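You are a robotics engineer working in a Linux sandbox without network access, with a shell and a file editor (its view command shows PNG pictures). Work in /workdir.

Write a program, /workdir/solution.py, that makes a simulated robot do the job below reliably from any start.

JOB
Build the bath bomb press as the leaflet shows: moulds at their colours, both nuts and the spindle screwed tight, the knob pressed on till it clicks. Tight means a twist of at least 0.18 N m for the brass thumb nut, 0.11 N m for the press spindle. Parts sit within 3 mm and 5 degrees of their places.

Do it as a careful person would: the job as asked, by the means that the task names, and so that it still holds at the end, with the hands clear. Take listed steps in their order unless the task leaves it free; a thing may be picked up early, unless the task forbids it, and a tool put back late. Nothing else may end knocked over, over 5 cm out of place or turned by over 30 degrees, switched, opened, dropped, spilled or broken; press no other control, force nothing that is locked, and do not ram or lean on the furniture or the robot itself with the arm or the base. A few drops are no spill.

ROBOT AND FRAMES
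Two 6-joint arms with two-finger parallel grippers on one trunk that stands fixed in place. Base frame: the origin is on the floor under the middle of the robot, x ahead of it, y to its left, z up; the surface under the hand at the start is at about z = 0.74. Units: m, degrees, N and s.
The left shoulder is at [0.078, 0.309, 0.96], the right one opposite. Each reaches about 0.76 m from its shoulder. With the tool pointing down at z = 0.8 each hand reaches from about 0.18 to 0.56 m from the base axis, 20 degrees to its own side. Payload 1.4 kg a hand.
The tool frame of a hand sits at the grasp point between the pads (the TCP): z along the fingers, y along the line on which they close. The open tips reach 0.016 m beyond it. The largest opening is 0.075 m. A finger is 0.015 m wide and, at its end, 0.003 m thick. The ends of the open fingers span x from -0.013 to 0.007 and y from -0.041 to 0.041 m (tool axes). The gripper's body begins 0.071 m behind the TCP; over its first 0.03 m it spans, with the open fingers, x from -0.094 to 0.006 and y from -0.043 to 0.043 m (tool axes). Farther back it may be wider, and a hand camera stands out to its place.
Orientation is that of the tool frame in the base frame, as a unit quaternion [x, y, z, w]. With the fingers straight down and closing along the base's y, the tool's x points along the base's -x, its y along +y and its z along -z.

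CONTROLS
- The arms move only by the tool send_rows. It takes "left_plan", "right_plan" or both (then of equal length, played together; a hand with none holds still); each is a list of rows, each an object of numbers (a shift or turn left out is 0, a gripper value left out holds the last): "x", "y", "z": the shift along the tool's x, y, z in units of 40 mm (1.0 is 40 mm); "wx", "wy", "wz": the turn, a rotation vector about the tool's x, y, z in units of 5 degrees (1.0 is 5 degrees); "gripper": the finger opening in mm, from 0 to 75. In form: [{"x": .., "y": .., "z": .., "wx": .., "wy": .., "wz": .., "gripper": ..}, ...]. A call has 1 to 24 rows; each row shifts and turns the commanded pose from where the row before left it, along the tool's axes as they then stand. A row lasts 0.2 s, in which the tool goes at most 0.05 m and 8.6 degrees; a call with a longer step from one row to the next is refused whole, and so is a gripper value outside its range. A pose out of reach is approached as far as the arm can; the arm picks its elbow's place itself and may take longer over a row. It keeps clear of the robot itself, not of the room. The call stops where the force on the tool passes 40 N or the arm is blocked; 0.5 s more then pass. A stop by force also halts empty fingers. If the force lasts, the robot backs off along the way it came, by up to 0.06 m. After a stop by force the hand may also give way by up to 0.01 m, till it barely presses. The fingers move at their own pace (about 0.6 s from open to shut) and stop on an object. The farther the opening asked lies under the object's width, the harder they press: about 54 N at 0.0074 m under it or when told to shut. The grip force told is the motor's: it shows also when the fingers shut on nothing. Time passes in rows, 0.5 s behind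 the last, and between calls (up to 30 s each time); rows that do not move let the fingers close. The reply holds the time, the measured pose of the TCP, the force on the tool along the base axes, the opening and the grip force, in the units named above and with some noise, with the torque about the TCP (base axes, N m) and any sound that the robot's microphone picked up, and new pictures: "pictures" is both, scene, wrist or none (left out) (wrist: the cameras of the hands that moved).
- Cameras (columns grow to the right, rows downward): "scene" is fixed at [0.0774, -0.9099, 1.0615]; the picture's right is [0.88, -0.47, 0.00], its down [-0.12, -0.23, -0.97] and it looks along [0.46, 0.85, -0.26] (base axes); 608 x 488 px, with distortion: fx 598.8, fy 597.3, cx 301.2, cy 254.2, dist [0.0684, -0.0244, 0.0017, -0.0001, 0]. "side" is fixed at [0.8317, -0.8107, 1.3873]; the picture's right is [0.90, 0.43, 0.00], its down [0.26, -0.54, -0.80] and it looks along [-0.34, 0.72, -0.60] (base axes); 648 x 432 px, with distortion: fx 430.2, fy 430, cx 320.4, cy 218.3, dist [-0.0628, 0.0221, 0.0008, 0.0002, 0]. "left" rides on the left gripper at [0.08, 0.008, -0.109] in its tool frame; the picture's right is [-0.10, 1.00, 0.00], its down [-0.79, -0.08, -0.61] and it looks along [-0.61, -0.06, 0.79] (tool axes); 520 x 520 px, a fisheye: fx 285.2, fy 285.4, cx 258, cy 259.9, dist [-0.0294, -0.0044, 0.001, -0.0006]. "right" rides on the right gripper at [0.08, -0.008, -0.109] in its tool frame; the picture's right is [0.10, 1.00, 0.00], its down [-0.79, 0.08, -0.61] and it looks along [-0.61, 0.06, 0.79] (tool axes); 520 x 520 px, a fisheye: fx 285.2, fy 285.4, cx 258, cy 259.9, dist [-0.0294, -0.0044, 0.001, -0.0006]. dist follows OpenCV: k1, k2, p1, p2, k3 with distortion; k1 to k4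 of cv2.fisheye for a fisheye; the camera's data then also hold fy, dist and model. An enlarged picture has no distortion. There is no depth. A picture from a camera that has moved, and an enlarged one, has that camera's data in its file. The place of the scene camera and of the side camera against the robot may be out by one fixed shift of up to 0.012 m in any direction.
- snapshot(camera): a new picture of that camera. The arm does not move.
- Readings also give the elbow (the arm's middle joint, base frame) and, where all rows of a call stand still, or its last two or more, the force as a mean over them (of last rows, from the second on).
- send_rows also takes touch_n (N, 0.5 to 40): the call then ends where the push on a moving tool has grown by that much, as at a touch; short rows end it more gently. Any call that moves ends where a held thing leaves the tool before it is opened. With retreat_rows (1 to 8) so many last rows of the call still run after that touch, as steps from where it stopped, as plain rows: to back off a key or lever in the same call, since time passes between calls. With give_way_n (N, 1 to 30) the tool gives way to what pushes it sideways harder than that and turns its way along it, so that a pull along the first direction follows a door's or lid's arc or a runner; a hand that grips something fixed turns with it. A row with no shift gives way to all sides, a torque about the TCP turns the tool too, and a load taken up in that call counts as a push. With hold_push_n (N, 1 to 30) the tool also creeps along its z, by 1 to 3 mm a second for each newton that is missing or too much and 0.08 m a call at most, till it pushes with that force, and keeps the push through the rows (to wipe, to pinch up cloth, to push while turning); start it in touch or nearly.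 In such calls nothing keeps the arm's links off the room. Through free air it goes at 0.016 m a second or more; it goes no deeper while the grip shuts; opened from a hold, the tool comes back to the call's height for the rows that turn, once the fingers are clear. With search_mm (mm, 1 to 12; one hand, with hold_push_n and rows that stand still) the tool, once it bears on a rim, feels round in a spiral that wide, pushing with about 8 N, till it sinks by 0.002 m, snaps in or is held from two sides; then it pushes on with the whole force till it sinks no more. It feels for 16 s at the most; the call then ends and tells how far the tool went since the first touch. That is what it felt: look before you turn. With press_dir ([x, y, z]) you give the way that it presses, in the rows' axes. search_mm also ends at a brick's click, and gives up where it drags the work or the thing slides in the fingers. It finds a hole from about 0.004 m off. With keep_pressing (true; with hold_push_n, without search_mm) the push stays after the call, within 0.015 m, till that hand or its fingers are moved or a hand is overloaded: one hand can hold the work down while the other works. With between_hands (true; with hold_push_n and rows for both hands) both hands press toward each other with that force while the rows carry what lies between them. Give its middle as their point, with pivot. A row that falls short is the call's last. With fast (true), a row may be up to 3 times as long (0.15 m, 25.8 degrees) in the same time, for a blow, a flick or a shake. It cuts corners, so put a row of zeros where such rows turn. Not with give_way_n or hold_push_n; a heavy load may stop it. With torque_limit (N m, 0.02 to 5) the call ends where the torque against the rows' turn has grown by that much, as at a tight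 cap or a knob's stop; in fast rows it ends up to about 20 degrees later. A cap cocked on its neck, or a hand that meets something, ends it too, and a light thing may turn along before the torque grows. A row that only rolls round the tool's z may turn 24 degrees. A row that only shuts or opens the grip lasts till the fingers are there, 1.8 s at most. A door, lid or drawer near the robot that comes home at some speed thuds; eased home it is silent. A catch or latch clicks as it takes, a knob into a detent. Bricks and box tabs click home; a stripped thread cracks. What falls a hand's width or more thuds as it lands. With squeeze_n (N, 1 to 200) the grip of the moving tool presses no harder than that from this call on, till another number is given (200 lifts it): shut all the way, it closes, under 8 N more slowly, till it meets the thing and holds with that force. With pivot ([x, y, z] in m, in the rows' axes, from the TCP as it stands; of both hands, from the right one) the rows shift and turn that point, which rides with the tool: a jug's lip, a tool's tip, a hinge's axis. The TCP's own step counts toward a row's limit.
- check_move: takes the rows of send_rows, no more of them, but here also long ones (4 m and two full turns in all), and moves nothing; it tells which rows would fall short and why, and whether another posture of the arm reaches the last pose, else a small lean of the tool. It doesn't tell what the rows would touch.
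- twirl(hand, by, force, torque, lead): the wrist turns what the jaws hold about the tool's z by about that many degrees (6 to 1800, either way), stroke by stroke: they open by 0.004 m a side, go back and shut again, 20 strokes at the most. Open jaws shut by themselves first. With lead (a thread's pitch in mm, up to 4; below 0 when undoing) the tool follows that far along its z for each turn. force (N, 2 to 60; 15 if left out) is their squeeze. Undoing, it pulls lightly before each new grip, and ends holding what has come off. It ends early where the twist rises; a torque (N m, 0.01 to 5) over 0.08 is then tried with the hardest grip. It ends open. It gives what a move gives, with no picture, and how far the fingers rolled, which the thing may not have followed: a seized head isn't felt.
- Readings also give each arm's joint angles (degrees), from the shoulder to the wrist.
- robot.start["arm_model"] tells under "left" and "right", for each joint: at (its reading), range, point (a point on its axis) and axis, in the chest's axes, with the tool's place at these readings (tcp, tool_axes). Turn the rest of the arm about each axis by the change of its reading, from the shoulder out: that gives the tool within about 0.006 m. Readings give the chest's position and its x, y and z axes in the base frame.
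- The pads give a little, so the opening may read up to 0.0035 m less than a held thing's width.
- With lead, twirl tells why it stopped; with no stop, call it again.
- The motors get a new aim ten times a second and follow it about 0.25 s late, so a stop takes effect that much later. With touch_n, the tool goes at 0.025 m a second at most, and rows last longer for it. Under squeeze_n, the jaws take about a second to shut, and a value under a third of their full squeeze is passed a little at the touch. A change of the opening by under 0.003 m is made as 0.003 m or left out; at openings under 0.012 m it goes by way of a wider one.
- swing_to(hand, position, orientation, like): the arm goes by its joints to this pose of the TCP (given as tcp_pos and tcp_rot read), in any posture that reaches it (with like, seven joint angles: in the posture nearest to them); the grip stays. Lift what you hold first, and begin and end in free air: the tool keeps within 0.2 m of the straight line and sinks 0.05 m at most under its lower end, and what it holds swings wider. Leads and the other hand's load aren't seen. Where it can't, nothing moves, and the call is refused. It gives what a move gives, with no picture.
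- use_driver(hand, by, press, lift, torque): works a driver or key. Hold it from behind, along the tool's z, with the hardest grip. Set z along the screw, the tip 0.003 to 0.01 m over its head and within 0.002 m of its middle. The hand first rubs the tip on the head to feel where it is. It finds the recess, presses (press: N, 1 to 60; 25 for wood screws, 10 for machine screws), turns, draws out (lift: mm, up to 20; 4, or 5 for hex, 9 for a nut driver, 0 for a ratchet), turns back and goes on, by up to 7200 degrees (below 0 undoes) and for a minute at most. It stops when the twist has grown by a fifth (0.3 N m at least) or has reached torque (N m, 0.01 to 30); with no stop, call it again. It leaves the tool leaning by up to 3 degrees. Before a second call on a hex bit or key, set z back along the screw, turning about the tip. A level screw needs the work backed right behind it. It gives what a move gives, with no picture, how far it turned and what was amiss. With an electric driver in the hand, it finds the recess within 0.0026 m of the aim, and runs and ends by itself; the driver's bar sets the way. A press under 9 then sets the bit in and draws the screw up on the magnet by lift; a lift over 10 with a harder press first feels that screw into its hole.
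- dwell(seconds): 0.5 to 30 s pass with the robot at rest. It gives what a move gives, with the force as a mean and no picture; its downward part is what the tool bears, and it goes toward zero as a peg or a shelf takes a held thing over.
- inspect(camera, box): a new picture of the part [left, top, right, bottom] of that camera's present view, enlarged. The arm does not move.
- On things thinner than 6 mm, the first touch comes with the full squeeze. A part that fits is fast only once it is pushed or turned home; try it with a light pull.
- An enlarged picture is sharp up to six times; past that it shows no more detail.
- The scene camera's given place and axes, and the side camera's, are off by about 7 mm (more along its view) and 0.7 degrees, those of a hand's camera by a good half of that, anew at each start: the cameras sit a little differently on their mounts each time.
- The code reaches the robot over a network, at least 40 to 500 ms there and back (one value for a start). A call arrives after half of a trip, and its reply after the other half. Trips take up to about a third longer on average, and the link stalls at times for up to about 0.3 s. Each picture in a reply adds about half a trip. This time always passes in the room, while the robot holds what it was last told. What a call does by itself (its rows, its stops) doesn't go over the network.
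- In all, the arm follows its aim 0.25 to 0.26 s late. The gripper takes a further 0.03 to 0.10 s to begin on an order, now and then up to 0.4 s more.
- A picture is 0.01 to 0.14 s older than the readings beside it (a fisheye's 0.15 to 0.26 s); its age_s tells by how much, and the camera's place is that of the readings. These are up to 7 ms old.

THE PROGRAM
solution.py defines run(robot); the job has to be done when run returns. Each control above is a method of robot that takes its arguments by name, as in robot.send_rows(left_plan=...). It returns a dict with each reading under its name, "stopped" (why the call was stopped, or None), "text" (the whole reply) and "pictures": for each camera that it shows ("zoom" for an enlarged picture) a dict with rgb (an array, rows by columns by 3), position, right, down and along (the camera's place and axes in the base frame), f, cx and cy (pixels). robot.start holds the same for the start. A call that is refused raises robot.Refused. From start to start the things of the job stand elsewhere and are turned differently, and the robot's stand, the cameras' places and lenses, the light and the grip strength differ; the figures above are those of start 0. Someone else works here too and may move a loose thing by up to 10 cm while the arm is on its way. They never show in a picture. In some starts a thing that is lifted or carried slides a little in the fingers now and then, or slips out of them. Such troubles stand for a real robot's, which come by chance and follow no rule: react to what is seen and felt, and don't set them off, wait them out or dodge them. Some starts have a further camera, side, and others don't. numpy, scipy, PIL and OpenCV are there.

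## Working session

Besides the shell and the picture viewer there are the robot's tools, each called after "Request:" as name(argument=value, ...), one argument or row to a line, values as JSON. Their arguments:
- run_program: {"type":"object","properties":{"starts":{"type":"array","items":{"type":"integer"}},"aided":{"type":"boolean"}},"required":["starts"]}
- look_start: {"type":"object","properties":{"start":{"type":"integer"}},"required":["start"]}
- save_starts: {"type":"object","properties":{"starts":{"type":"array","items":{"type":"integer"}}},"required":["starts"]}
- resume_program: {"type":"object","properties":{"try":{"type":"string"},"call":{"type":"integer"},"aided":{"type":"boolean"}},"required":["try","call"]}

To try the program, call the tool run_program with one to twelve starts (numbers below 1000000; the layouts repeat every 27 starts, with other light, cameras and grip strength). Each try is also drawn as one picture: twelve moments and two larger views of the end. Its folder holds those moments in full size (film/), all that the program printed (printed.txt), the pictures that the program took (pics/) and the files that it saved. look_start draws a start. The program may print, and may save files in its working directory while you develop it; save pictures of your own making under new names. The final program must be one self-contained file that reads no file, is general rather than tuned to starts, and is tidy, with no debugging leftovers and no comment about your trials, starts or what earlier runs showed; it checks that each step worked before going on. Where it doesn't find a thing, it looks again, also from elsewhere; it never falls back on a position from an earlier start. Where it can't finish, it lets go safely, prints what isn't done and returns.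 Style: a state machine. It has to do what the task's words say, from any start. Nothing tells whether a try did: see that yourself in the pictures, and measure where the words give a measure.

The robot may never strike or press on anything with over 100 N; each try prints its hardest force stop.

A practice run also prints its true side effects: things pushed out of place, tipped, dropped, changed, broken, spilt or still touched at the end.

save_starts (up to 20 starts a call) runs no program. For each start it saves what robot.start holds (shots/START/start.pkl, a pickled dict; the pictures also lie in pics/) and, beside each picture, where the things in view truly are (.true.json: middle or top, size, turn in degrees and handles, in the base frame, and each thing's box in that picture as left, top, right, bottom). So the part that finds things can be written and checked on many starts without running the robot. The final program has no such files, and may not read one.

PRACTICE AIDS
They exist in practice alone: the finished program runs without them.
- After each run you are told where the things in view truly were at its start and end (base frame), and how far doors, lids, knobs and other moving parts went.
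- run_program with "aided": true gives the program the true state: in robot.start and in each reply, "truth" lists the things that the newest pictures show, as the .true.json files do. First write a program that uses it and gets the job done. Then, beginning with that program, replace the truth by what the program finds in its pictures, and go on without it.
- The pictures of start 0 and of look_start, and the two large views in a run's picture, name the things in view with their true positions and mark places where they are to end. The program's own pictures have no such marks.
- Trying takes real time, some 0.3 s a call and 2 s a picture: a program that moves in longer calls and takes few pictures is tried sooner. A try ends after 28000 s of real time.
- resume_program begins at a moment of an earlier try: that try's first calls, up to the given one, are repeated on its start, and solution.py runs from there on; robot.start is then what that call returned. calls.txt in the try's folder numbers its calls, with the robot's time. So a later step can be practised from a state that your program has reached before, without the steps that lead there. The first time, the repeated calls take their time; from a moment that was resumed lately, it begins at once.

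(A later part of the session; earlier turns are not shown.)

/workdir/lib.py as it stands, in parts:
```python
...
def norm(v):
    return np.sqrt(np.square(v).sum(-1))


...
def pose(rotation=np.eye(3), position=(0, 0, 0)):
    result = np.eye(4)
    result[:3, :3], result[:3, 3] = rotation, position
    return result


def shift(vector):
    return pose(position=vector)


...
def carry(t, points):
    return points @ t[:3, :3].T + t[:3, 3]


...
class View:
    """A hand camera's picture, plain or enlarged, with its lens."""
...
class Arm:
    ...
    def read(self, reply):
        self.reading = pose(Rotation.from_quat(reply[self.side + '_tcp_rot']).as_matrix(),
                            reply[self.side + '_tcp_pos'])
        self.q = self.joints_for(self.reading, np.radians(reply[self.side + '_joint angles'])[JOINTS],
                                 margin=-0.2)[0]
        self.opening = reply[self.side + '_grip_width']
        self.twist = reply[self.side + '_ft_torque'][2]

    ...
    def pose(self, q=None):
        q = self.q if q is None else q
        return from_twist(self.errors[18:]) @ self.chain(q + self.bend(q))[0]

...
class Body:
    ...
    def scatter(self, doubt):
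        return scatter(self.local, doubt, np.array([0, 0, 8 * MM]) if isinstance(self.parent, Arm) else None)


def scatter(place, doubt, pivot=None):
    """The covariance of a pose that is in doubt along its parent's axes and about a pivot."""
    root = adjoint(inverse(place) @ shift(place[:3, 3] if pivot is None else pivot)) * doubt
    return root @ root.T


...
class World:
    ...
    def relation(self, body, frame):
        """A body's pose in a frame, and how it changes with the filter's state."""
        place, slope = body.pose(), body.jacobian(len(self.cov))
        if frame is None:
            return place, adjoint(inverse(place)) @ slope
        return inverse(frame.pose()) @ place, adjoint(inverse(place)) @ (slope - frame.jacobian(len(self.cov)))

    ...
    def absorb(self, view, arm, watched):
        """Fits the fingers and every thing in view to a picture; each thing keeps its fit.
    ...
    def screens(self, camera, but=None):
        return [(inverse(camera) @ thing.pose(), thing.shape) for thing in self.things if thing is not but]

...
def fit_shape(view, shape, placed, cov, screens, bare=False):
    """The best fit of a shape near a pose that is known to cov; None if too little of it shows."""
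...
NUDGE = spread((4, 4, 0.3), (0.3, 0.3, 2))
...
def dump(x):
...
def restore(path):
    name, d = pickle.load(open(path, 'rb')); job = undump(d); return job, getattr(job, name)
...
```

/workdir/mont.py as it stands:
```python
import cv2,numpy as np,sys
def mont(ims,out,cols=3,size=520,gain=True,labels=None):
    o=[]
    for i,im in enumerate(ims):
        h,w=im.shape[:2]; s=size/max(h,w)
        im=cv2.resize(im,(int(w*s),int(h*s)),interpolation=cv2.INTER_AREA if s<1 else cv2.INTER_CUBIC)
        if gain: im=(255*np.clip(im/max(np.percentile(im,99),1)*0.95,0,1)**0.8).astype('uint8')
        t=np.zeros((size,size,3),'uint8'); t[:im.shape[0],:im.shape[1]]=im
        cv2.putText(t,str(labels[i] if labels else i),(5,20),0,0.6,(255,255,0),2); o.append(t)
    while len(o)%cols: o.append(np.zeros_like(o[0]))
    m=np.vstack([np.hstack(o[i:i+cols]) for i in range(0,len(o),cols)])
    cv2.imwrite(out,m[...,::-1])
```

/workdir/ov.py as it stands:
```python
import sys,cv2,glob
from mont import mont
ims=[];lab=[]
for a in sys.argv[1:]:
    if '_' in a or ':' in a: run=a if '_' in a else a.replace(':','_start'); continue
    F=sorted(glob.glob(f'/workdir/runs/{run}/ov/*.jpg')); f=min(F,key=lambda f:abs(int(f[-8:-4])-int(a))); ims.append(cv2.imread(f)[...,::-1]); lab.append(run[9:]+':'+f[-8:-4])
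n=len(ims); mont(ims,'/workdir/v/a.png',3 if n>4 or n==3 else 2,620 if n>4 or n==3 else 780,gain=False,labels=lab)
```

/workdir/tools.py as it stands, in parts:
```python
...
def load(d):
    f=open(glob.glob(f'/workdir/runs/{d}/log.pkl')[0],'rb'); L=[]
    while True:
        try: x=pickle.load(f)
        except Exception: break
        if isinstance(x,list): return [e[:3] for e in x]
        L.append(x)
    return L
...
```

Request:
resume_program(
  try="015_start0",
  call=321,
)

```text
start 0: the program ran to its end; ended at 572 s after 21 calls; force stops 0; side effects: none; picture: runs/016_start0/film.png
truly, at the start (base frame, m): press base middle [0.469, -0.068, 0.81], turned -90.0 degrees; pink lower mould middle [0.444, 0.207, 0.759], turned -95.0 degrees; mould sleeve middle [0.701, 0.364, 0.766], turned 21.0 degrees; pink upper mould middle [0.535, 0.283, 0.762], turned -95.0 degrees; yellow lower mould middle [0.459, 0.374, 0.759], turned -95.0 degrees; mould sleeve middle [0.619, 0.275, 0.77], turned -95.0 degrees; yellow upper mould middle [0.527, 0.199, 0.762], turned -95.0 degrees; teal lower mould middle [0.451, 0.29, 0.759], turned -95.0 degrees; mould sleeve middle [0.611, 0.192, 0.77], turned -95.0 degrees; teal upper mould middle [0.542, 0.367, 0.762], turned -95.0 degrees; wide press plate middle [0.59, -0.07, 0.761], turned -90.0 degrees; red head bar middle [0.657, -0.07, 0.763], turned -90.0 degrees; stop tube middle [0.56, -0.3, 0.775], turned -90.0 degrees; stop tube middle [0.454, -0.524, 0.771], turned 98.0 degrees; brass thumb nut middle [0.48, -0.295, 0.751], turned -90.0 degrees; brass thumb nut middle [0.509, -0.35, 0.751], turned -150.0 degrees
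truly, at the end (base frame, m): press base middle [0.297, 0.008, 0.81], turned -87.0 degrees; pink lower mould middle [0.444, 0.207, 0.759], turned -95.0 degrees; mould sleeve middle [0.701, 0.364, 0.766], turned 21.0 degrees; pink upper mould middle [0.535, 0.283, 0.762], turned -95.0 degrees; yellow lower mould middle [0.459, 0.374, 0.759], turned -95.0 degrees; mould sleeve middle [0.619, 0.275, 0.77], turned -95.0 degrees; yellow upper mould middle [0.527, 0.199, 0.762], turned -95.0 degrees; teal lower mould middle [0.451, 0.29, 0.759], turned -95.0 degrees; mould sleeve middle [0.611, 0.192, 0.77], turned -95.0 degrees; teal upper mould middle [0.542, 0.367, 0.762], turned -95.0 degrees; wide press plate middle [0.303, 0.008, 0.828], turned -88.0 degrees; red head bar middle [0.303, 0.009, 0.862], turned -87.0 degrees; stop tube middle [0.309, -0.128, 0.791], turned -58.0 degrees; stop tube middle [0.296, 0.146, 0.791], turned -156.0 degrees; brass thumb nut middle [0.309, -0.128, 0.877], turned 19.0 degrees; brass thumb nut middle [0.386, 0.007, 0.747], turned -91.0 degrees
Traceback (most recent call last):
  File "solution.py", line 1687, in run
    state = state()
  File "solution.py", line 1448, in grasp
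    raise Trouble(f'the {part.name} is not where it was')
<run_path>.Trouble: the nut is not where it was
```

```bash
cd /workdir; cat runs/016_start0/notes.txt | cut -c1-170; python ov.py 016:0 332 337 339 342
```

```text
 321    0 == grasp nut right
 321    0   route right 0.921 -0.0
 323  541     look r nut:0.77
 323  541   at grasp [  0.79  -0.3  -58.35   0.05   0.21   0.16]
 325  543     look r nut:0.71
 325  543   at grasp [  0.51  -0.28 -22.99   0.15   0.37  -0.22]
 327  546     look r nut:0.65
 327  546   at grasp [-1.06  0.33 -2.14 -0.41 -0.09  0.  ]
 329  548     look r nut:0.68
 329  548   at grasp [ 0.59  0.15  1.82  0.03 -0.04 -0.06]
 331  551   took nut 27.8
 333  552     look r nut:0.87
 333  552   in hand [ 0.87 -0.01  0.35 -0.02  0.51 -0.28]
 333  552 == set_down nut right
 333  552   route right 0.86 0.0
 335  557     look r bar:0.33 nut:0.80
 337  561   set down [ 1.02 -0.03 -2.65  0.15 -0.11 -0.16]
 340  564     look r bar:0.31
 340  564 == choose nut right
 340  564     left 0.48 0.37 -1
 340  564     right 0.48 0.58 -1
 340  564   stage right left [400.   0. 740.]
 340  564 == grasp nut right
 340  564   route right 0.86 0.0
 342  571     look r base:0.38 nut:0.38
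 342  571 Traceback (most recent call last):
  File "solution.py", line 1687, in run
    state = state()
  File "solution.py", line 1448, in grasp
    raise Trouble(f'the {part.name} is not where it was')
<run_path>.Trouble: the nut is not where it was
```

View /workdir/v/a.png

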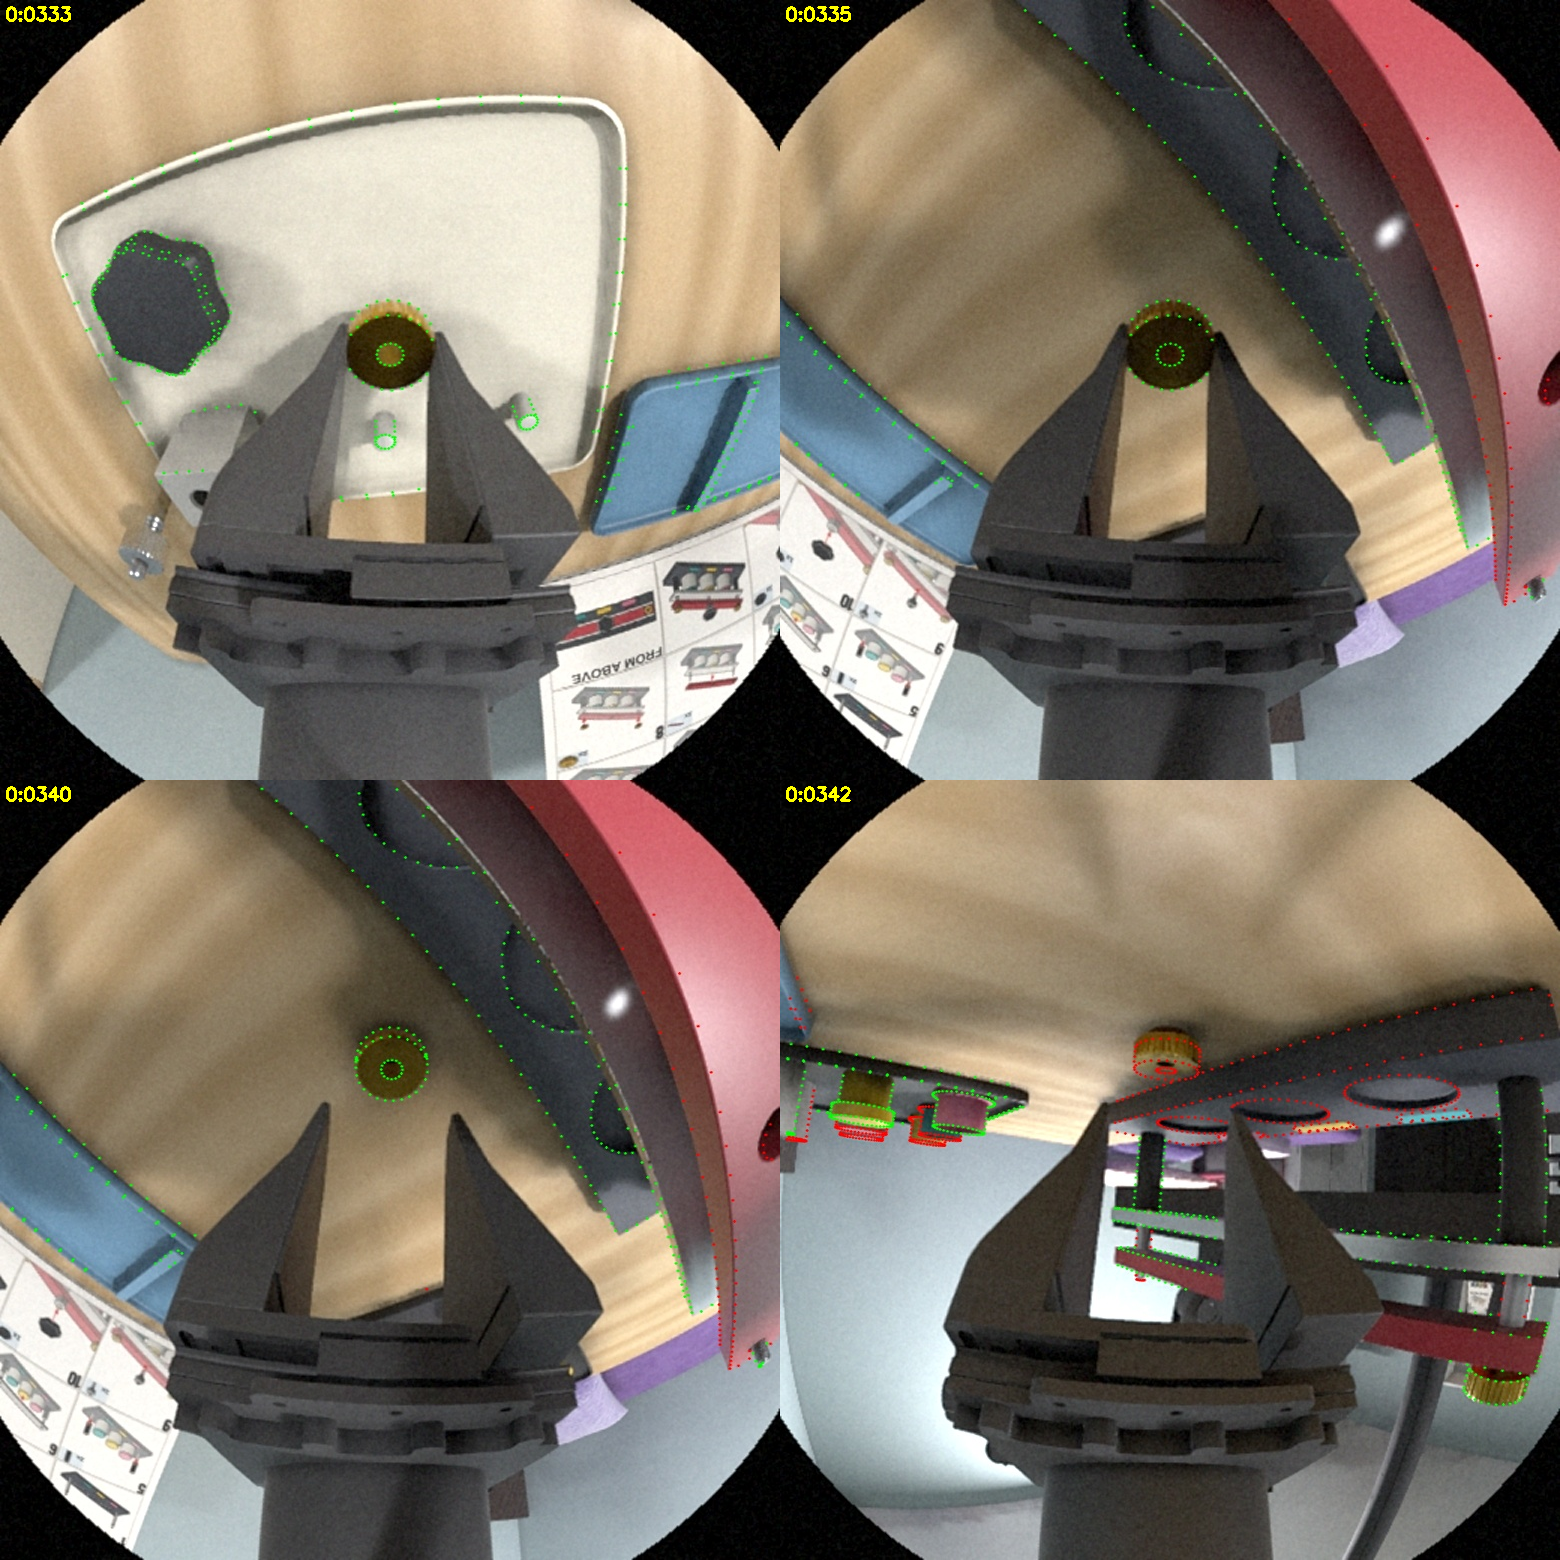

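```bash
cd /workdir; cat > t15.py <<'EOF'
import lib
from lib import *
from tools import *
import sys,pickle
lib.note=lambda *a:None
out=[]; rng=np.random.default_rng(0)
for run in sys.argv[2:]:
    L=load(run); F=sorted(glob.glob(f'runs/{run}/st/*.pkl')); off=int(F[0][-8:-4])
    for f in F:
        n=int(f[-8:-4])-off
        try: J,st=restore(f)
        except Exception as e: continue
        if st.__name__ not in('grasp','bring','set_down','enter'): continue
        last=None
        for name,k,r in L[n+1:]:
            if 'left_tcp_pos' in r: last=r
            if name=='snapshot': break
        else: continue
        if last is None: continue
        W=J.world
        for a in W.arms: a.read(last)
        arm=W.arms[k['camera']=='right']; v=View(r['pictures'][arm.side])
        W.absorb(v,arm,{})
        for t in list(W.things):
            if t.fit is None: continue
            d=norm(carry(t.fit.placed,t.shape.middle))
            out.append((run,n+off,t.name,1,t.fit.share,t.fit.colour,t.fit.count,d,t is J.part,t.parent is not None))
            if d<0.25 and t.parent is None and t.shape.mass:
                keep=t.local; fit=t.fit
                for _ in range(2):
                    a=rng.uniform(0,6.28); t.local=shift(rng.uniform(0.02,0.08)*np.array([np.cos(a),np.sin(a),0]))@keep
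                    if any(o is not t and o.shape.mass and o.shape.round and norm(o.pose()[:2,3]-t.local[:2,3])<0.02 for o in W.things): continue
                    placed,slope=W.relation(t,arm.camera); cov=slope@W.cov@slope.T+t.scatter(NUDGE)
                    g=fit_shape(v,t.shape,placed,cov,v.screens+W.screens(arm.camera.pose(),t))
                    if g: out.append((run,n+off,t.name,0,g.share,g.colour,g.count,norm(carry(g.placed,t.shape.middle)),False,False))
                t.local=keep
pickle.dump(out,open(sys.argv[1],'wb'))
EOF
export OMP_NUM_THREADS=1; (timeout 500 python t15.py /tmp/s1.pkl 010_start16 010_start2 012_start0 016_start0 &  timeout 500 python t15.py /tmp/s2.pkl 010_start5 010_start6 012_start5; wait)
cat > t16.py <<'EOF'
import pickle,numpy as np
np.set_printoptions(precision=2,suppress=True,linewidth=200)
O=pickle.load(open('/tmp/s1.pkl','rb'))+pickle.load(open('/tmp/s2.pkl','rb'))
kind=lambda n:'lower' if 'lower' in n else 'upper' if 'upper' in n else n
for k in sorted({kind(o[2]) for o in O}):
    for lab,sel in (('target',lambda o:o[3] and o[8]),('near',lambda o:o[3] and o[7]<0.25 and o[6]>=40),('decoy',lambda o:not o[3] and o[6]>=40),('decoy<40',lambda o:not o[3] and o[6]<40)):
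        A=np.array([o[4:7] for o in O if kind(o[2])==k and sel(o)])
        if len(A): print('%-10s %-8s %3d share'%(k,lab,len(A)),np.percentile(A[:,0],[0,5,25,50,75,95,100]),'col',np.percentile(A[:,1],[0,5,25,50,75,95,100]))
EOF
python t16.py
```

```text
bar        target     6 share [0.78 0.79 0.81 0.88 0.95 0.98 0.98] col [0.53 0.54 0.64 0.9  0.96 0.98 0.99]
bar        near      11 share [0.78 0.79 0.85 0.9  0.97 0.98 0.98] col [0.07 0.19 0.55 0.94 0.96 0.99 1.  ]
bar        decoy     10 share [0.08 0.12 0.25 0.39 0.54 0.75 0.82] col [0.   0.   0.01 0.22 0.88 0.97 0.99]
base       near      13 share [0.56 0.64 0.74 0.79 0.84 0.87 0.87] col [0.3  0.44 0.9  1.   1.   1.   1.  ]
base       decoy     22 share [0.17 0.18 0.26 0.31 0.42 0.53 0.6 ] col [0.04 0.04 0.1  0.22 1.   1.   1.  ]
base       decoy<40   2 share [0.44 0.45 0.51 0.59 0.66 0.72 0.74] col [1. 1. 1. 1. 1. 1. 1.]
blue tray  near       5 share [0.62 0.64 0.72 0.73 0.74 0.84 0.87] col [0.86 0.88 0.96 0.98 0.98 0.99 0.99]
cream tray near       5 share [0.75 0.76 0.77 0.79 0.84 0.84 0.84] col [0.21 0.23 0.34 0.37 1.   1.   1.  ]
knob       near       6 share [0.57 0.6  0.66 0.68 0.73 0.75 0.75] col [0.73 0.74 0.75 0.79 0.94 0.99 0.99]
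knob       decoy     10 share [0.17 0.18 0.27 0.28 0.3  0.34 0.34] col [0.   0.   0.06 0.38 0.57 0.94 0.99]
knob       decoy<40   1 share [0.26 0.26 0.26 0.26 0.26 0.26 0.26] col [0.88 0.88 0.88 0.88 0.88 0.88 0.88]
lower      target    11 share [0.72 0.73 0.75 0.79 0.8  0.82 0.82] col [0.81 0.83 0.86 0.89 0.99 0.99 0.99]
lower      near      20 share [0.68 0.7  0.72 0.74 0.79 0.81 0.82] col [0.78 0.79 0.84 0.9  0.98 0.99 0.99]
lower      decoy     39 share [0.11 0.14 0.19 0.26 0.33 0.38 0.42] col [0.   0.   0.16 0.28 0.51 0.74 0.87]
lower      decoy<40   1 share [0.17 0.17 0.17 0.17 0.17 0.17 0.17] col [0.07 0.07 0.07 0.07 0.07 0.07 0.07]
nut        target     6 share [0.77 0.77 0.79 0.8  0.82 0.85 0.86] col [0.2  0.31 0.66 0.76 0.93 0.98 0.98]
nut        near      11 share [0.77 0.77 0.78 0.81 0.82 0.86 0.87] col [0.2  0.42 0.76 0.94 0.97 0.99 0.99]
nut        decoy     11 share [0.   0.05 0.17 0.3  0.32 0.41 0.45] col [0.04 0.04 0.07 0.09 0.31 0.47 0.49]
plate      target    10 share [0.65 0.71 0.84 0.94 0.95 0.97 0.98] col [0.72 0.74 0.76 0.81 0.88 0.92 0.94]
plate      near      13 share [0.65 0.69 0.78 0.89 0.95 0.97 0.98] col [0.41 0.6  0.76 0.83 0.89 0.97 1.  ]
plate      decoy      8 share [0.18 0.18 0.19 0.28 0.41 0.52 0.56] col [0.03 0.03 0.24 0.5  0.66 0.78 0.84]
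sleeve     target     9 share [0.36 0.51 0.74 0.89 0.9  0.91 0.91] col [0.27 0.34 0.59 0.74 0.89 0.92 0.92]
sleeve     near      14 share [0.36 0.6  0.82 0.9  0.92 0.95 0.97] col [0.27 0.28 0.6  0.76 0.89 0.91 0.92]
sleeve     decoy     25 share [0.1  0.11 0.21 0.29 0.33 0.37 0.43] col [0.01 0.05 0.19 0.3  0.45 0.55 0.68]
tube       target    12 share [0.76 0.76 0.77 0.83 0.85 0.86 0.86] col [0.53 0.54 0.63 0.77 0.8  0.81 0.81]
tube       near      16 share [0.76 0.76 0.78 0.85 0.86 0.93 0.93] col [0.53 0.54 0.63 0.77 0.8  0.83 0.87]
tube       decoy      8 share [0.13 0.15 0.22 0.31 0.33 0.4  0.42] col [0.   0.   0.02 0.13 0.22 0.3  0.33]
upper      target     3 share [0.78 0.79 0.79 0.79 0.8  0.81 0.82] col [0.91 0.92 0.94 0.97 0.98 0.98 0.98]
upper      near      28 share [0.77 0.79 0.83 0.88 0.9  0.93 0.96] col [0.49 0.56 0.92 0.97 0.98 0.99 0.99]
upper      decoy     42 share [0.05 0.09 0.18 0.24 0.31 0.4  0.46] col [0.02 0.03 0.16 0.3  0.48 0.64 0.72]
upper      decoy<40   8 share [0.04 0.08 0.16 0.21 0.29 0.33 0.36] col [0.02 0.03 0.16 0.56 0.73 0.86 0.92]
```

```bash
cd /workdir; grep -h "shifted\|stopped" runs/01[0-6]*/notes.txt runs/009*/notes.txt | cut -c1-150 | head -70; grep -n "in hand" runs/01[0-6]*/notes.txt | cut -c6-120
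```

```text
  97  196   shifted teal lower mould [-0.49 -0.11  0.35 -0.13  0.48  0.02] 0.71 0.8
 145  277   shifted base [-0.74 -0.35 -0.16  0.1  -0.1  -0.12] 0.8 0.86
 147  280   shifted yellow lower mould [ 1.14 -0.12 -1.08 -0.06 -0.6   0.  ] 0.81 0.89
 199  358   shifted pink lower mould [-1.14  0.29  0.75  0.39  1.01  0.01] 0.74 0.8
 247  435   shifted base [ 0.96 -0.5   0.31  0.28  0.22  0.22] 0.71 0.81
 306  539   shifted base [-0.13  1.86  0.37 -0.13  0.    0.07] 0.55 0.62
 332  578   shifted base [0.79 0.45 0.15 0.05 0.11 0.16] 0.62 0.71
 385  667   shifted base [ 0.68  0.28 -0.02  0.01  0.04  0.01] 0.64 0.71
 389  673   shifted teal upper mould [ 0.02  0.42  0.39  0.34 -0.04  0.02] 0.67 0.81
 404  700   shifted yellow upper mould [ 0.   -0.48  0.2   0.2  -0.02  0.06] 0.76 0.84
  50  115   shifted teal lower mould [ 0.09 -1.97  0.04 -0.1   0.11 -0.03] 0.5 0.69
  64  142   shifted teal lower mould [-1.94 -0.2   1.58 -0.11  1.58  0.06] 0.63 0.76
  81  172   shifted yellow lower mould [ 0.37 -1.42  0.18  0.04  0.09 -0.02] 0.59 0.68
 209  389   shifted base [ 0.25 -1.49 -0.25  0.19 -0.04  0.05] 0.67 0.76
 221  411   shifted sleeve [-0.   -2.63 -0.32 -0.14  0.1   0.06] 0.56 0.63
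 246  458   shifted sleeve [ 0.36 -7.93  2.14 -2.99  3.74 -1.33] 0.3 0.47
  65  135   shifted teal lower mould [-1.57  0.22  1.14  0.33  1.36  0.04] 0.67 0.84
  70  140   shifted teal lower mould [-1.54  0.85  1.42 -0.14  0.23  0.03] 0.75 0.82
 169  295   shifted pink lower mould [ 0.7  -1.66 -1.62 -1.02 -0.8   0.01] 0.74 0.86
  86  184   shifted teal lower mould [-1.44 -0.18  1.17 -0.17  1.09  0.  ] 0.71 0.82
  28   69   shifted base [ 0.78 -1.47  0.19 -0.15  0.01 -0.28] 0.66 0.82
  81  154   shifted base [ 1.02 -1.01 -0.22  0.03  0.1  -0.3 ] 0.61 0.75
 108  196   shifted plate [ 0.16  0.26 -1.73 -0.11  0.77  0.07] 0.87 0.93
 124  224   shifted plate [ 0.77 -0.03  0.04  0.04  0.01 -0.17] 0.75 0.92
 131  236   shifted plate [-0.08 -1.49  1.64 -3.15 -0.08  0.34] 0.45 0.61
 138  245   shifted plate [ 0.07  0.49 -1.4   2.5  -0.06 -0.55] 0.64 0.88
 147  254   shifted plate [ 0.38  1.3   0.96  1.34 -0.38 -0.11] 0.44 0.59
 163  272   shifted plate [-0.17 -0.33 -0.51 -2.7  -0.03  0.67] 0.45 0.66
 165  275   shifted plate [ 0.02  0.55  0.22  2.59 -0.04 -0.63] 0.72 0.9
 176  296   shifted bar [ 0.03  1.46 -0.15  0.01 -0.06  0.13] 0.88 0.96
 193  324   shifted bar [ 0.63 -0.41 -0.57  0.14 -0.19 -0.02] 0.87 0.94
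 219  355   shifted bar [ 0.14  0.37  0.1  -1.26  0.02 -0.17] 0.76 0.92
 228  371   shifted nut [ 0.    0.48 -0.05 -0.05 -0.06 -0.01] 0.7 0.76
 238  387   shifted base [ 2.25 -0.97 -0.28  0.07  0.25  0.11] 0.56 0.68
 129  217   shifted plate [ 0.75 -1.69 -0.01 -1.13 -0.68  0.2 ] 0.59 0.66
 131  219   shifted plate [-0.48  0.07 -0.77  0.89  0.19 -0.38] 0.77 0.88
 131  219   shifted base [-0.74 -0.    0.   -0.    0.   -0.25] 0.8 1.0
 132  219   shifted plate [ 0.03 -0.24  2.95 -0.4   0.17  0.1 ] 0.72 0.82
 134  221   shifted base [ 1.21 -0.    0.   -0.   -0.   -0.66] 0.02 0.91
 138  223   shifted plate [-0.36  0.53  1.89  0.86  0.62 -0.18] 0.87 0.95
 144  230   shifted base [ 0.61  0.    0.01 -0.   -0.    0.16] 0.79 0.91
 151  236   shifted base [ 1.8  -1.7   0.29  0.44 -0.21 -0.21] 0.78 0.9
 152  236   shifted base [-1.15  1.43  0.25 -0.08 -0.02  0.01] 0.71 0.81
 156  249   shifted bar [-0.28 -2.17 -0.33 -0.18 -0.04 -0.2 ] 0.77 0.96
 158  251   shifted bar [-0.01  2.06 -0.45 -0.08 -0.07  0.19] 0.83 0.97
 164  260   stopped: stopped in row 6 (right hand): the held thing left the tool; the commanded pose is now the measured one
    raise Trouble(stopped)
<run_path>.Trouble: stopped in row 6 (right hand): the held thing left the tool; the commanded pose is now the measured one
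  28   68   shifted base [-0.95  1.98  0.06  0.15 -0.09  0.36] 0.59 0.79
  31   76   stopped: stopped in row 13 (right hand): the held thing left the tool; the commanded pose is now the measured one
    raise Trouble(stopped)
<run_path>.Trouble: stopped in row 13 (right hand): the held thing left the tool; the commanded pose is now the measured one
 243  401 {'stopped': None, 'clock': 400.6, 'right_tcp_pos': [0.3087, -0.1254, 0.8984], 'right_tcp_rot': [0.52, 0.854, 0.01, -0.012], 'right_contact_f
 245  480 {'stopped': None, 'clock': 480.0, 'right_tcp_pos': [0.3092, -0.1261, 0.8943], 'right_tcp_rot': [0.5, 0.866, 0.008, -0.014], 'right_contact_f
 247  549 {'stopped': None, 'clock': 549.2, 'right_tcp_pos': [0.308, -0.1243, 0.8909], 'right_tcp_rot': [0.561, 0.828, 0.004, -0.009], 'right_contact_
 249  627 {'stopped': None, 'clock': 627.4, 'right_tcp_pos': [0.3088, -0.1241, 0.8868], 'right_tcp_rot': [0.614, 0.789, 0.005, 0.002], 'right_contact_
 283  471   shifted base [-0.62  0.99  0.13  0.04  0.1   0.32] 0.68 0.76
 300  504   stopped: stopped in row 3 (right hand): the torque grew by the amount asked; the commanded pose is now the measured one
 300  504    turned stopped in row 3 (right hand): the torque grew by the amount asked; the commanded pose is now the measured one -0.06 0.0291 -77.29
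010_start16/notes.txt:67:  53  121   in hand [ 1.46 -0.02 -0.18  0.05 -0.16 -0.27]
010_start16/notes.txt:124: 115  226   in hand [-0.08 -0.02 -0.1   0.07 -0.14  0.41]
010_start16/notes.txt:176: 165  307   in hand [ 0.74 -0.03  0.33  0.05  0.28  0.23]
010_start16/notes.txt:223: 217  385   in hand [ 0.6   0.02  0.93  0.15 -0.08 -0.03]
010_start16/notes.txt:265: 262  459   in hand [-0.45  0.01 -0.76  0.13 -0.23  0.09]
010_start16/notes.txt:305: 303  528   in hand [ 0.65  0.02 -0.95  0.07 -0.13 -0.33]
010_start16/notes.txt:355: 354  613   in hand [-1.1  -0.03 -1.45 -0.02 -0.03  0.33]
010_start16/notes.txt:409: 407  703   in hand [ 2.26 -0.    0.13 -0.09 -0.45  0.13]
010_start2/notes.txt:68:  53  120   in hand [ 0.56 -0.02  0.15  0.09  0.15  0.4 ]
010_start2/notes.txt:103:  84  176   in hand [ 0.63 -0.03  0.86  0.06  0.37  0.53]
010_start2/notes.txt:147: 127  250   in hand [-0.7  -0.02 -0.75  0.02 -0.12  0.42]
010_start2/notes.txt:183: 165  311   in hand [-0.52 -0.    0.83 -0.04 -0.04 -0.08]
010_start2/notes.txt:217: 199  370   in hand [1.07 0.02 0.78 0.13 0.28 0.15]
010_start2/notes.txt:248: 232  427   in hand [ 0.87  0.01 -2.13  0.19  0.27  0.21]
010_start5/notes.txt:69:  54  116   in hand [ 1.18 -0.02  0.61  0.03  0.28  0.33]
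010_start5/notes.txt:105:  85  165   in hand [-0.96 -0.02 -0.89  0.04 -0.08  0.13]
010_start5/notes.txt:157: 137  247   in hand [ 0.74  0.01  1.84 -0.02  0.59  0.17]
010_start6/notes.txt:65:  53  123   in hand [-0.32 -0.03  0.27  0.03 -0.23  0.3 ]
012_start0/notes.txt:67:  47  102   in hand [ 0.62  0.   -0.24 -0.14 -0.08  0.21]
012_start0/notes.txt:110:  74  142   in hand [-1.11  0.07 -0.72  0.56  0.15  0.01]
012_start0/notes.txt:162: 108  196   in hand [ 0.49  0.2  -0.2   0.54  0.47  0.09]
012_start0/notes.txt:198: 127  228   in hand [-0.17  0.29 -0.59  1.15 -0.18 -0.08]
012_start0/notes.txt:281: 181  302   in hand [ 0.33 -0.03 -2.32 -0.29 -0.58 -0.23]
012_start0/notes.txt:301: 198  330   in hand [-0.28  0.32 -2.64  1.34 -0.24  0.1 ]
012_start0/notes.txt:347: 233  377   in hand [-0.05  0.01  0.28  0.03  0.26  0.03]
012_start5/notes.txt:65:  47   96   in hand [ 0.49  0.03 -0.52  0.22  0.1  -0.34]
012_start5/notes.txt:111:  79  136   in hand [-1.25  0.02 -0.16  0.09 -0.33  0.4 ]
012_start5/notes.txt:161: 108  180   in hand [ 0.67  0.13 -1.63  1.01 -0.47 -0.08]
012_start5/notes.txt:192: 125  209   in hand [ 0.23  0.06 -0.15  0.3  -0.25 -0.35]
012_start5/notes.txt:274: 163  257   in hand [ 1.21 -0.13 -0.65 -0.69 -0.55 -0.04]
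015_start0/notes.txt:38: 330  552   in hand [-0.23  0.01 -1.64  0.01  0.17  0.2 ]
016_start0/notes.txt:13: 333  552   in hand [ 0.87 -0.01  0.35 -0.02  0.51 -0.28]grep: runs/009*/notes.txt: No such file or directory
```

```bash
cd /workdir; cat > t17.py <<'EOF'
from tools import *
for run in ('012_start5','012_start6'):
    L=load(run)
    for i,(n,k,r) in enumerate(L):
        if r.get('stopped'):
            print(run,i)
            for n2,k2,r2 in L[i-4:i+1]:
                if n2=='send_rows': print('  ',r2['clock'],{a:len(v) for a,v in k2.items() if 'plan' in a},[(s,r2[s+'_tcp_pos'],r2[s+'_grip_width'],r2[s+'_gripper_force'],r2[s+'_contact_force']) for s in('left','right') if s+'_plan' in k2])
            print(r['text'][-400:])
EOF
python t17.py
```

```text
012_start5 164
   255.2 {'right_plan': 1} [('right', [0.6546, -0.1732, 0.7718], 0.0326, 55.8, [-2.7, -0.4, 0.1])]
   256.6 {'right_plan': 4} [('right', [0.6496, -0.1747, 0.7744], 0.0326, 55.3, [1.5, 0.6, -2.0])]
   260.1 {'right_plan': 24} [('right', [0.6065, -0.1667, 0.8616], 0.0, 40.2, [0.3, 0.1, -0.8])]
h: 0.0
right_gripper_force: 40.2
right_joint angles: [6.5, 58.4, 0.0, 48.6, 56.4, 80.3, 83.7]
right_elbow: [0.3032, -0.2722, 1.098]
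right joints allow a turn about the tool's z of: [30.0, -30.0]
chest position: [0.0001, 0.0, 0.9602]
chest axes: [[1.0, 0.0, 0.0], [0.0, 1.0, 0.0], [0.0, 0.0, 1.0]]
stopped in row 6 (right hand): the held thing left the tool; the commanded pose is now the measured one
012_start6 31
   70.5 {'left_plan': 1, 'right_plan': 1} [('left', [0.4705, 0.1039, 0.8482], 0.0117, 57.6, [0.2, 0.1, 1.4]), ('right', [0.4806, -0.166, 0.8514], 0.0115, 57.6, [-0.7, -0.3, -0.6])]
   72.2 {'left_plan': 5, 'right_plan': 5} [('left', [0.4681, 0.1047, 0.8689], 0.0117, 57.9, [-1.0, -0.4, -7.2]), ('right', [0.4777, -0.1655, 0.8722], 0.0115, 57.8, [-1.2, -1.2, -7.5])]
   76.0 {'left_plan': 15, 'right_plan': 15} [('left', [0.3074, 0.1109, 0.8588], 0.0117, 57.9, [-0.1, 2.8, -5.2]), ('right', [0.319, -0.1639, 0.8895], 0.0, 44.7, [0.2, 0.1, 0.5])]
 45.4, 94.7, 21.7]
right_elbow: [0.1069, -0.276, 1.2221]
left joints allow a turn about the tool's z of: [160.0, -80.0]
right joints allow a turn about the tool's z of: [100.0, -150.0]
chest position: [-0.0001, 0.0001, 0.96]
chest axes: [[1.0, 0.0, 0.0], [0.0, 1.0, -0.0001], [0.0, 0.0001, 1.0]]
stopped in row 13 (right hand): the held thing left the tool; the commanded pose is now the measured one
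```

```bash
cd /workdir; cat runs/014_start0/notes.txt | cut -c1-170; cat > t18.py <<'EOF'
from tools import *
L=load('015_start0')
for n,k,r in L[1:20]:
    print(r['clock'],r['right_ft_torque'],r['right_contact_force'],r['right_joint angles'],r['right_tcp_pos'],r['right_grip_width'])
print(L[5][2]['text'])
EOF
python t18.py
```

```text
 242    0 == screw nut right
 243    0     look r base:0.73 plate:0.27 bar:0.47 nut:0.89
 243    0   stroke 0 [-0.46  0.04  5.97 -0.11 -0.5  -0.12] [-0.26  0.37 -0.4   0.19 -0.53 -2.76]
 245  397    turned None 0.03 0.0288 91.06545975412007 0.23000674340264504
 248  401     look r base:0.72 plate:0.18
 248  401   stroke 1 [ -0.61   0.51   5.54   1.27  -1.57 157.4 ] [ 0.54 -1.47 -0.64  0.08 -0.12 -0.1 ]
 250  407    turned None 0.05 0.0285 91.23052968393685 0.32423132891382345
 253  411     look r base:0.72 plate:0.20
 253  411   stroke 2 [ -0.64   0.45   4.85   1.01  -1.39 157.4 ] [ 0.99  1.11  0.37 -0.02  0.06 -0.14]
 255  417    turned None 0.03 0.0288 91.88698866323742 -0.023173571960637566
 258  421     look r base:0.68 plate:0.19
 258  421   stroke 3 [ -0.63   0.41   4.47   0.88  -1.23 157.39] [-1.57 -1.83 -0.39  0.08  0.05 -0.1 ]
 260  427    turned None 0.02 0.0288 91.22862659940444 0.3900936939060167
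 263  431     look r base:0.71 plate:0.19
 263  431   stroke 4 [ -0.6    0.4    3.72   0.71  -1.09 157.4 ] [ 0.97  0.64  0.64 -0.01 -0.04  0.27]
 265  436    turned None 0.08 0.0285 91.46853257238456 0.08819186083147942
 268  441     look r base:0.70 plate:0.19
 268  441   stroke 5 [ -0.62   0.36   3.11   0.55  -0.96 157.39] [-0.64  0.13  0.64 -0.04  0.23 -0.06]
 270  446    turned None 0.05 0.0288 91.3696280513053 -0.0012575428492955512
 273  450     look r base:0.65 plate:0.21
 273  450   stroke 6 [ -0.64   0.3    2.14   0.36  -0.85 157.4 ] [ 0.89 -0.42 -0.96  0.15 -0.28 -0.25]
 275  456    turned None 0.0 0.0288 91.57312797704478 0.3804543029550118
 278  460     look r base:0.73 plate:0.19
 278  460   stroke 7 [ -0.66   0.3    1.6    0.18  -0.67 157.4 ] [-0.97  0.1  -0.48 -0.19  0.04  0.01]
 280  467    turned None 0.04 0.0282 91.38996946854546 0.3478856817774925
 283  471   shifted base [-0.62  0.99  0.13  0.04  0.1   0.32] 0.68 0.76
 283  471     look r base:0.76 plate:0.18 bar:0.46
 283  471   stroke 8 [ -0.72   0.25   0.94  -0.02  -0.54 157.41] [1.34 0.11 0.53 0.26 0.1  0.14]
 285  476    turned None 0.06 0.0291 91.60647902831187 0.2102643652828379
 288  480     look r base:0.66 plate:0.19
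 288  480   stroke 9 [ -0.79   0.2    0.22  -0.24  -0.45 157.41] [-0.19  0.13 -0.05 -0.23  0.1   0.04]
 290  486    turned None -0.01 0.0282 91.54099259741615 0.14589813640730329
 293  490     look r base:0.73 plate:0.19
 293  490   stroke 10 [ -0.83   0.24  -0.3   -0.43  -0.38 157.41] [-0.46 -1.15 -0.96  0.13  0.07  0.08]
 295  496    turned None -0.02 0.0285 91.04393425892633 0.42780831964918853
 298  500     look r base:0.72 plate:0.19
 298  500   stroke 11 [ -0.87   0.16  -1.25  -0.6   -0.3  157.42] [ 1.03 -0.05  0.97 -0.21 -0.17  0.04]
 300  504   stopped: stopped in row 3 (right hand): the torque grew by the amount asked; the commanded pose is now the measured one
 300  504    turned stopped in row 3 (right hand): the torque grew by the amount asked; the commanded pose is now the measured one -0.06 0.0291 -77.29474715742671 0.0
 300  504 == tighten nut right
 300  504 Traceback (most recent call last):
  File "solution.py", line 1665, in run
    state = state()
  File "solution.py", line 1579, in tighten
    raise Trouble('not yet')
<run_path>.Trouble: not yet

505.7 [-0.02, -0.05, -0.05] [-0.7, 0.9, -0.3] [42.5, 11.5, 0.0, 112.6, 55.8, 88.7, -77.2] [0.3079, -0.1265, 0.8897] 0.0285
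507.2 [-0.13, 0.21, 0.09] [0.9, -0.8, -0.5] [42.3, 11.6, 0.0, 112.6, 55.7, 88.7, -76.6] [0.308, -0.127, 0.8897] 0.0285
508.8 [0.23, -0.25, 0.15] [-1.1, -2.3, -0.1] [42.3, 12.1, 0.0, 111.9, 56.0, 88.9, -74.3] [0.3079, -0.127, 0.8897] 0.0285
510.3 [-0.04, 0.2, 0.13] [0.2, -0.9, 0.9] [42.3, 12.2, 0.0, 111.8, 55.9, 88.9, -72.9] [0.308, -0.1271, 0.8896] 0.0285
511.9 [0.19, -0.24, 0.16] [-0.9, -1.3, 0.0] [42.2, 12.7, 0.0, 111.3, 56.2, 89.0, -70.9] [0.3079, -0.1271, 0.8897] 0.0285
513.5 [-0.06, 0.21, 0.2] [1.1, -0.5, 0.2] [42.2, 12.7, 0.0, 111.2, 56.1, 89.1, -69.8] [0.308, -0.1273, 0.8896] 0.0285
515.0 [0.12, -0.19, 0.29] [-1.4, -1.6, 0.0] [42.0, 13.1, 0.0, 110.8, 56.2, 89.0, -67.8] [0.3079, -0.1273, 0.8895] 0.0285
516.5 [0.11, -0.17, 0.28] [-1.1, -1.1, 0.5] [41.9, 13.5, 0.0, 110.2, 56.5, 88.9, -66.0] [0.3079, -0.1273, 0.8896] 0.0285
518.1 [0.01, 0.14, 0.31] [0.3, -0.1, 0.1] [41.9, 13.8, 0.0, 109.9, 56.5, 89.1, -64.2] [0.3079, -0.1271, 0.8897] 0.0282
519.6 [-0.09, 0.06, 0.29] [-0.3, 1.2, 0.7] [41.9, 14.0, 0.0, 109.7, 56.5, 89.1, -62.4] [0.3078, -0.127, 0.8897] 0.0282
521.2 [-0.03, 0.05, 0.2] [0.4, 0.3, -0.3] [41.7, 14.3, 0.0, 109.2, 56.5, 89.0, -59.8] [0.3075, -0.1263, 0.8897] 0.0282
522.7 [-0.03, -0.11, 0.2] [-1.8, 0.1, 0.6] [41.5, 14.8, 0.0, 108.7, 56.8, 88.9, -57.8] [0.3075, -0.126, 0.8896] 0.0278
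524.3 [-0.02, 0.06, 0.2] [-0.9, -0.8, 0.6] [41.5, 14.8, 0.0, 108.6, 56.5, 88.9, -56.2] [0.3073, -0.1258, 0.8894] 0.0278
525.8 [-0.08, 0.16, 0.21] [0.4, 0.3, 0.2] [41.4, 15.0, 0.0, 108.3, 56.6, 88.9, -54.7] [0.3074, -0.1255, 0.8894] 0.0278
527.4 [-0.02, -0.19, 0.34] [-1.1, -0.4, -0.3] [41.2, 15.2, 0.0, 108.0, 56.6, 88.6, -53.4] [0.3076, -0.1253, 0.8894] 0.0278
528.9 [0.05, 0.16, 0.35] [0.6, -1.4, 0.4] [41.1, 15.9, 0.0, 107.2, 57.3, 88.8, -51.7] [0.3077, -0.1251, 0.8896] 0.0278
530.5 [0.01, -0.11, 0.6] [-3.9, -0.8, 0.1] [41.0, 16.1, 0.0, 107.0, 57.3, 88.8, -50.5] [0.3078, -0.1253, 0.8895] 0.0278
532.2 [0.09, 0.0, 0.0] [-0.3, -0.6, 1.6] [41.1, 16.1, 0.0, 106.9, 57.4, 88.8, -50.5] [0.3073, -0.1248, 0.8896] 0.0278
533.3 [-0.01, 0.01, -0.05] [0.4, 0.2, 0.2] [41.0, 16.1, 0.0, 107.1, 57.2, 88.7, -50.9] [0.3075, -0.1252, 0.8887] 0.04
clock: 511.9
left_tcp_pos: [0.2874, 0.4195, 0.9729]
left_tcp_rot: [-0.025, 0.999, -0.007, -0.045]
left_contact_force: [0.2, -0.5, 0.2]
left_ft_torque: [-0.01, 0.03, -0.04]
left_grip_width: 0.0397
left_gripper_force: 0.1
left_joint angles: [-23.5, 10.2, 0.0, 96.2, 78.7, 91.1, -20.6]
left_elbow: [0.1211, 0.3269, 1.2199]
right_tcp_pos: [0.3079, -0.1271, 0.8897]
right_tcp_rot: [0.835, -0.55, -0.008, -0.001]
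right_contact_force: [-0.9, -1.3, 0.0]
right_ft_torque: [0.19, -0.24, 0.16]
right_grip_width: 0.0285
right_gripper_force: 50.1
right_joint angles: [42.2, 12.7, 0.0, 111.3, 56.2, 89.0, -70.9]
right_elbow: [0.118, -0.2479, 1.2182]
right joints allow a turn about the tool's z of: [200.0, -40.0]
chest position: [0.0001, -0.0, 0.9598]
chest axes: [[1.0, 0.0, 0.0], [0.0, 1.0, 0.0], [0.0, 0.0, 1.0]]
```

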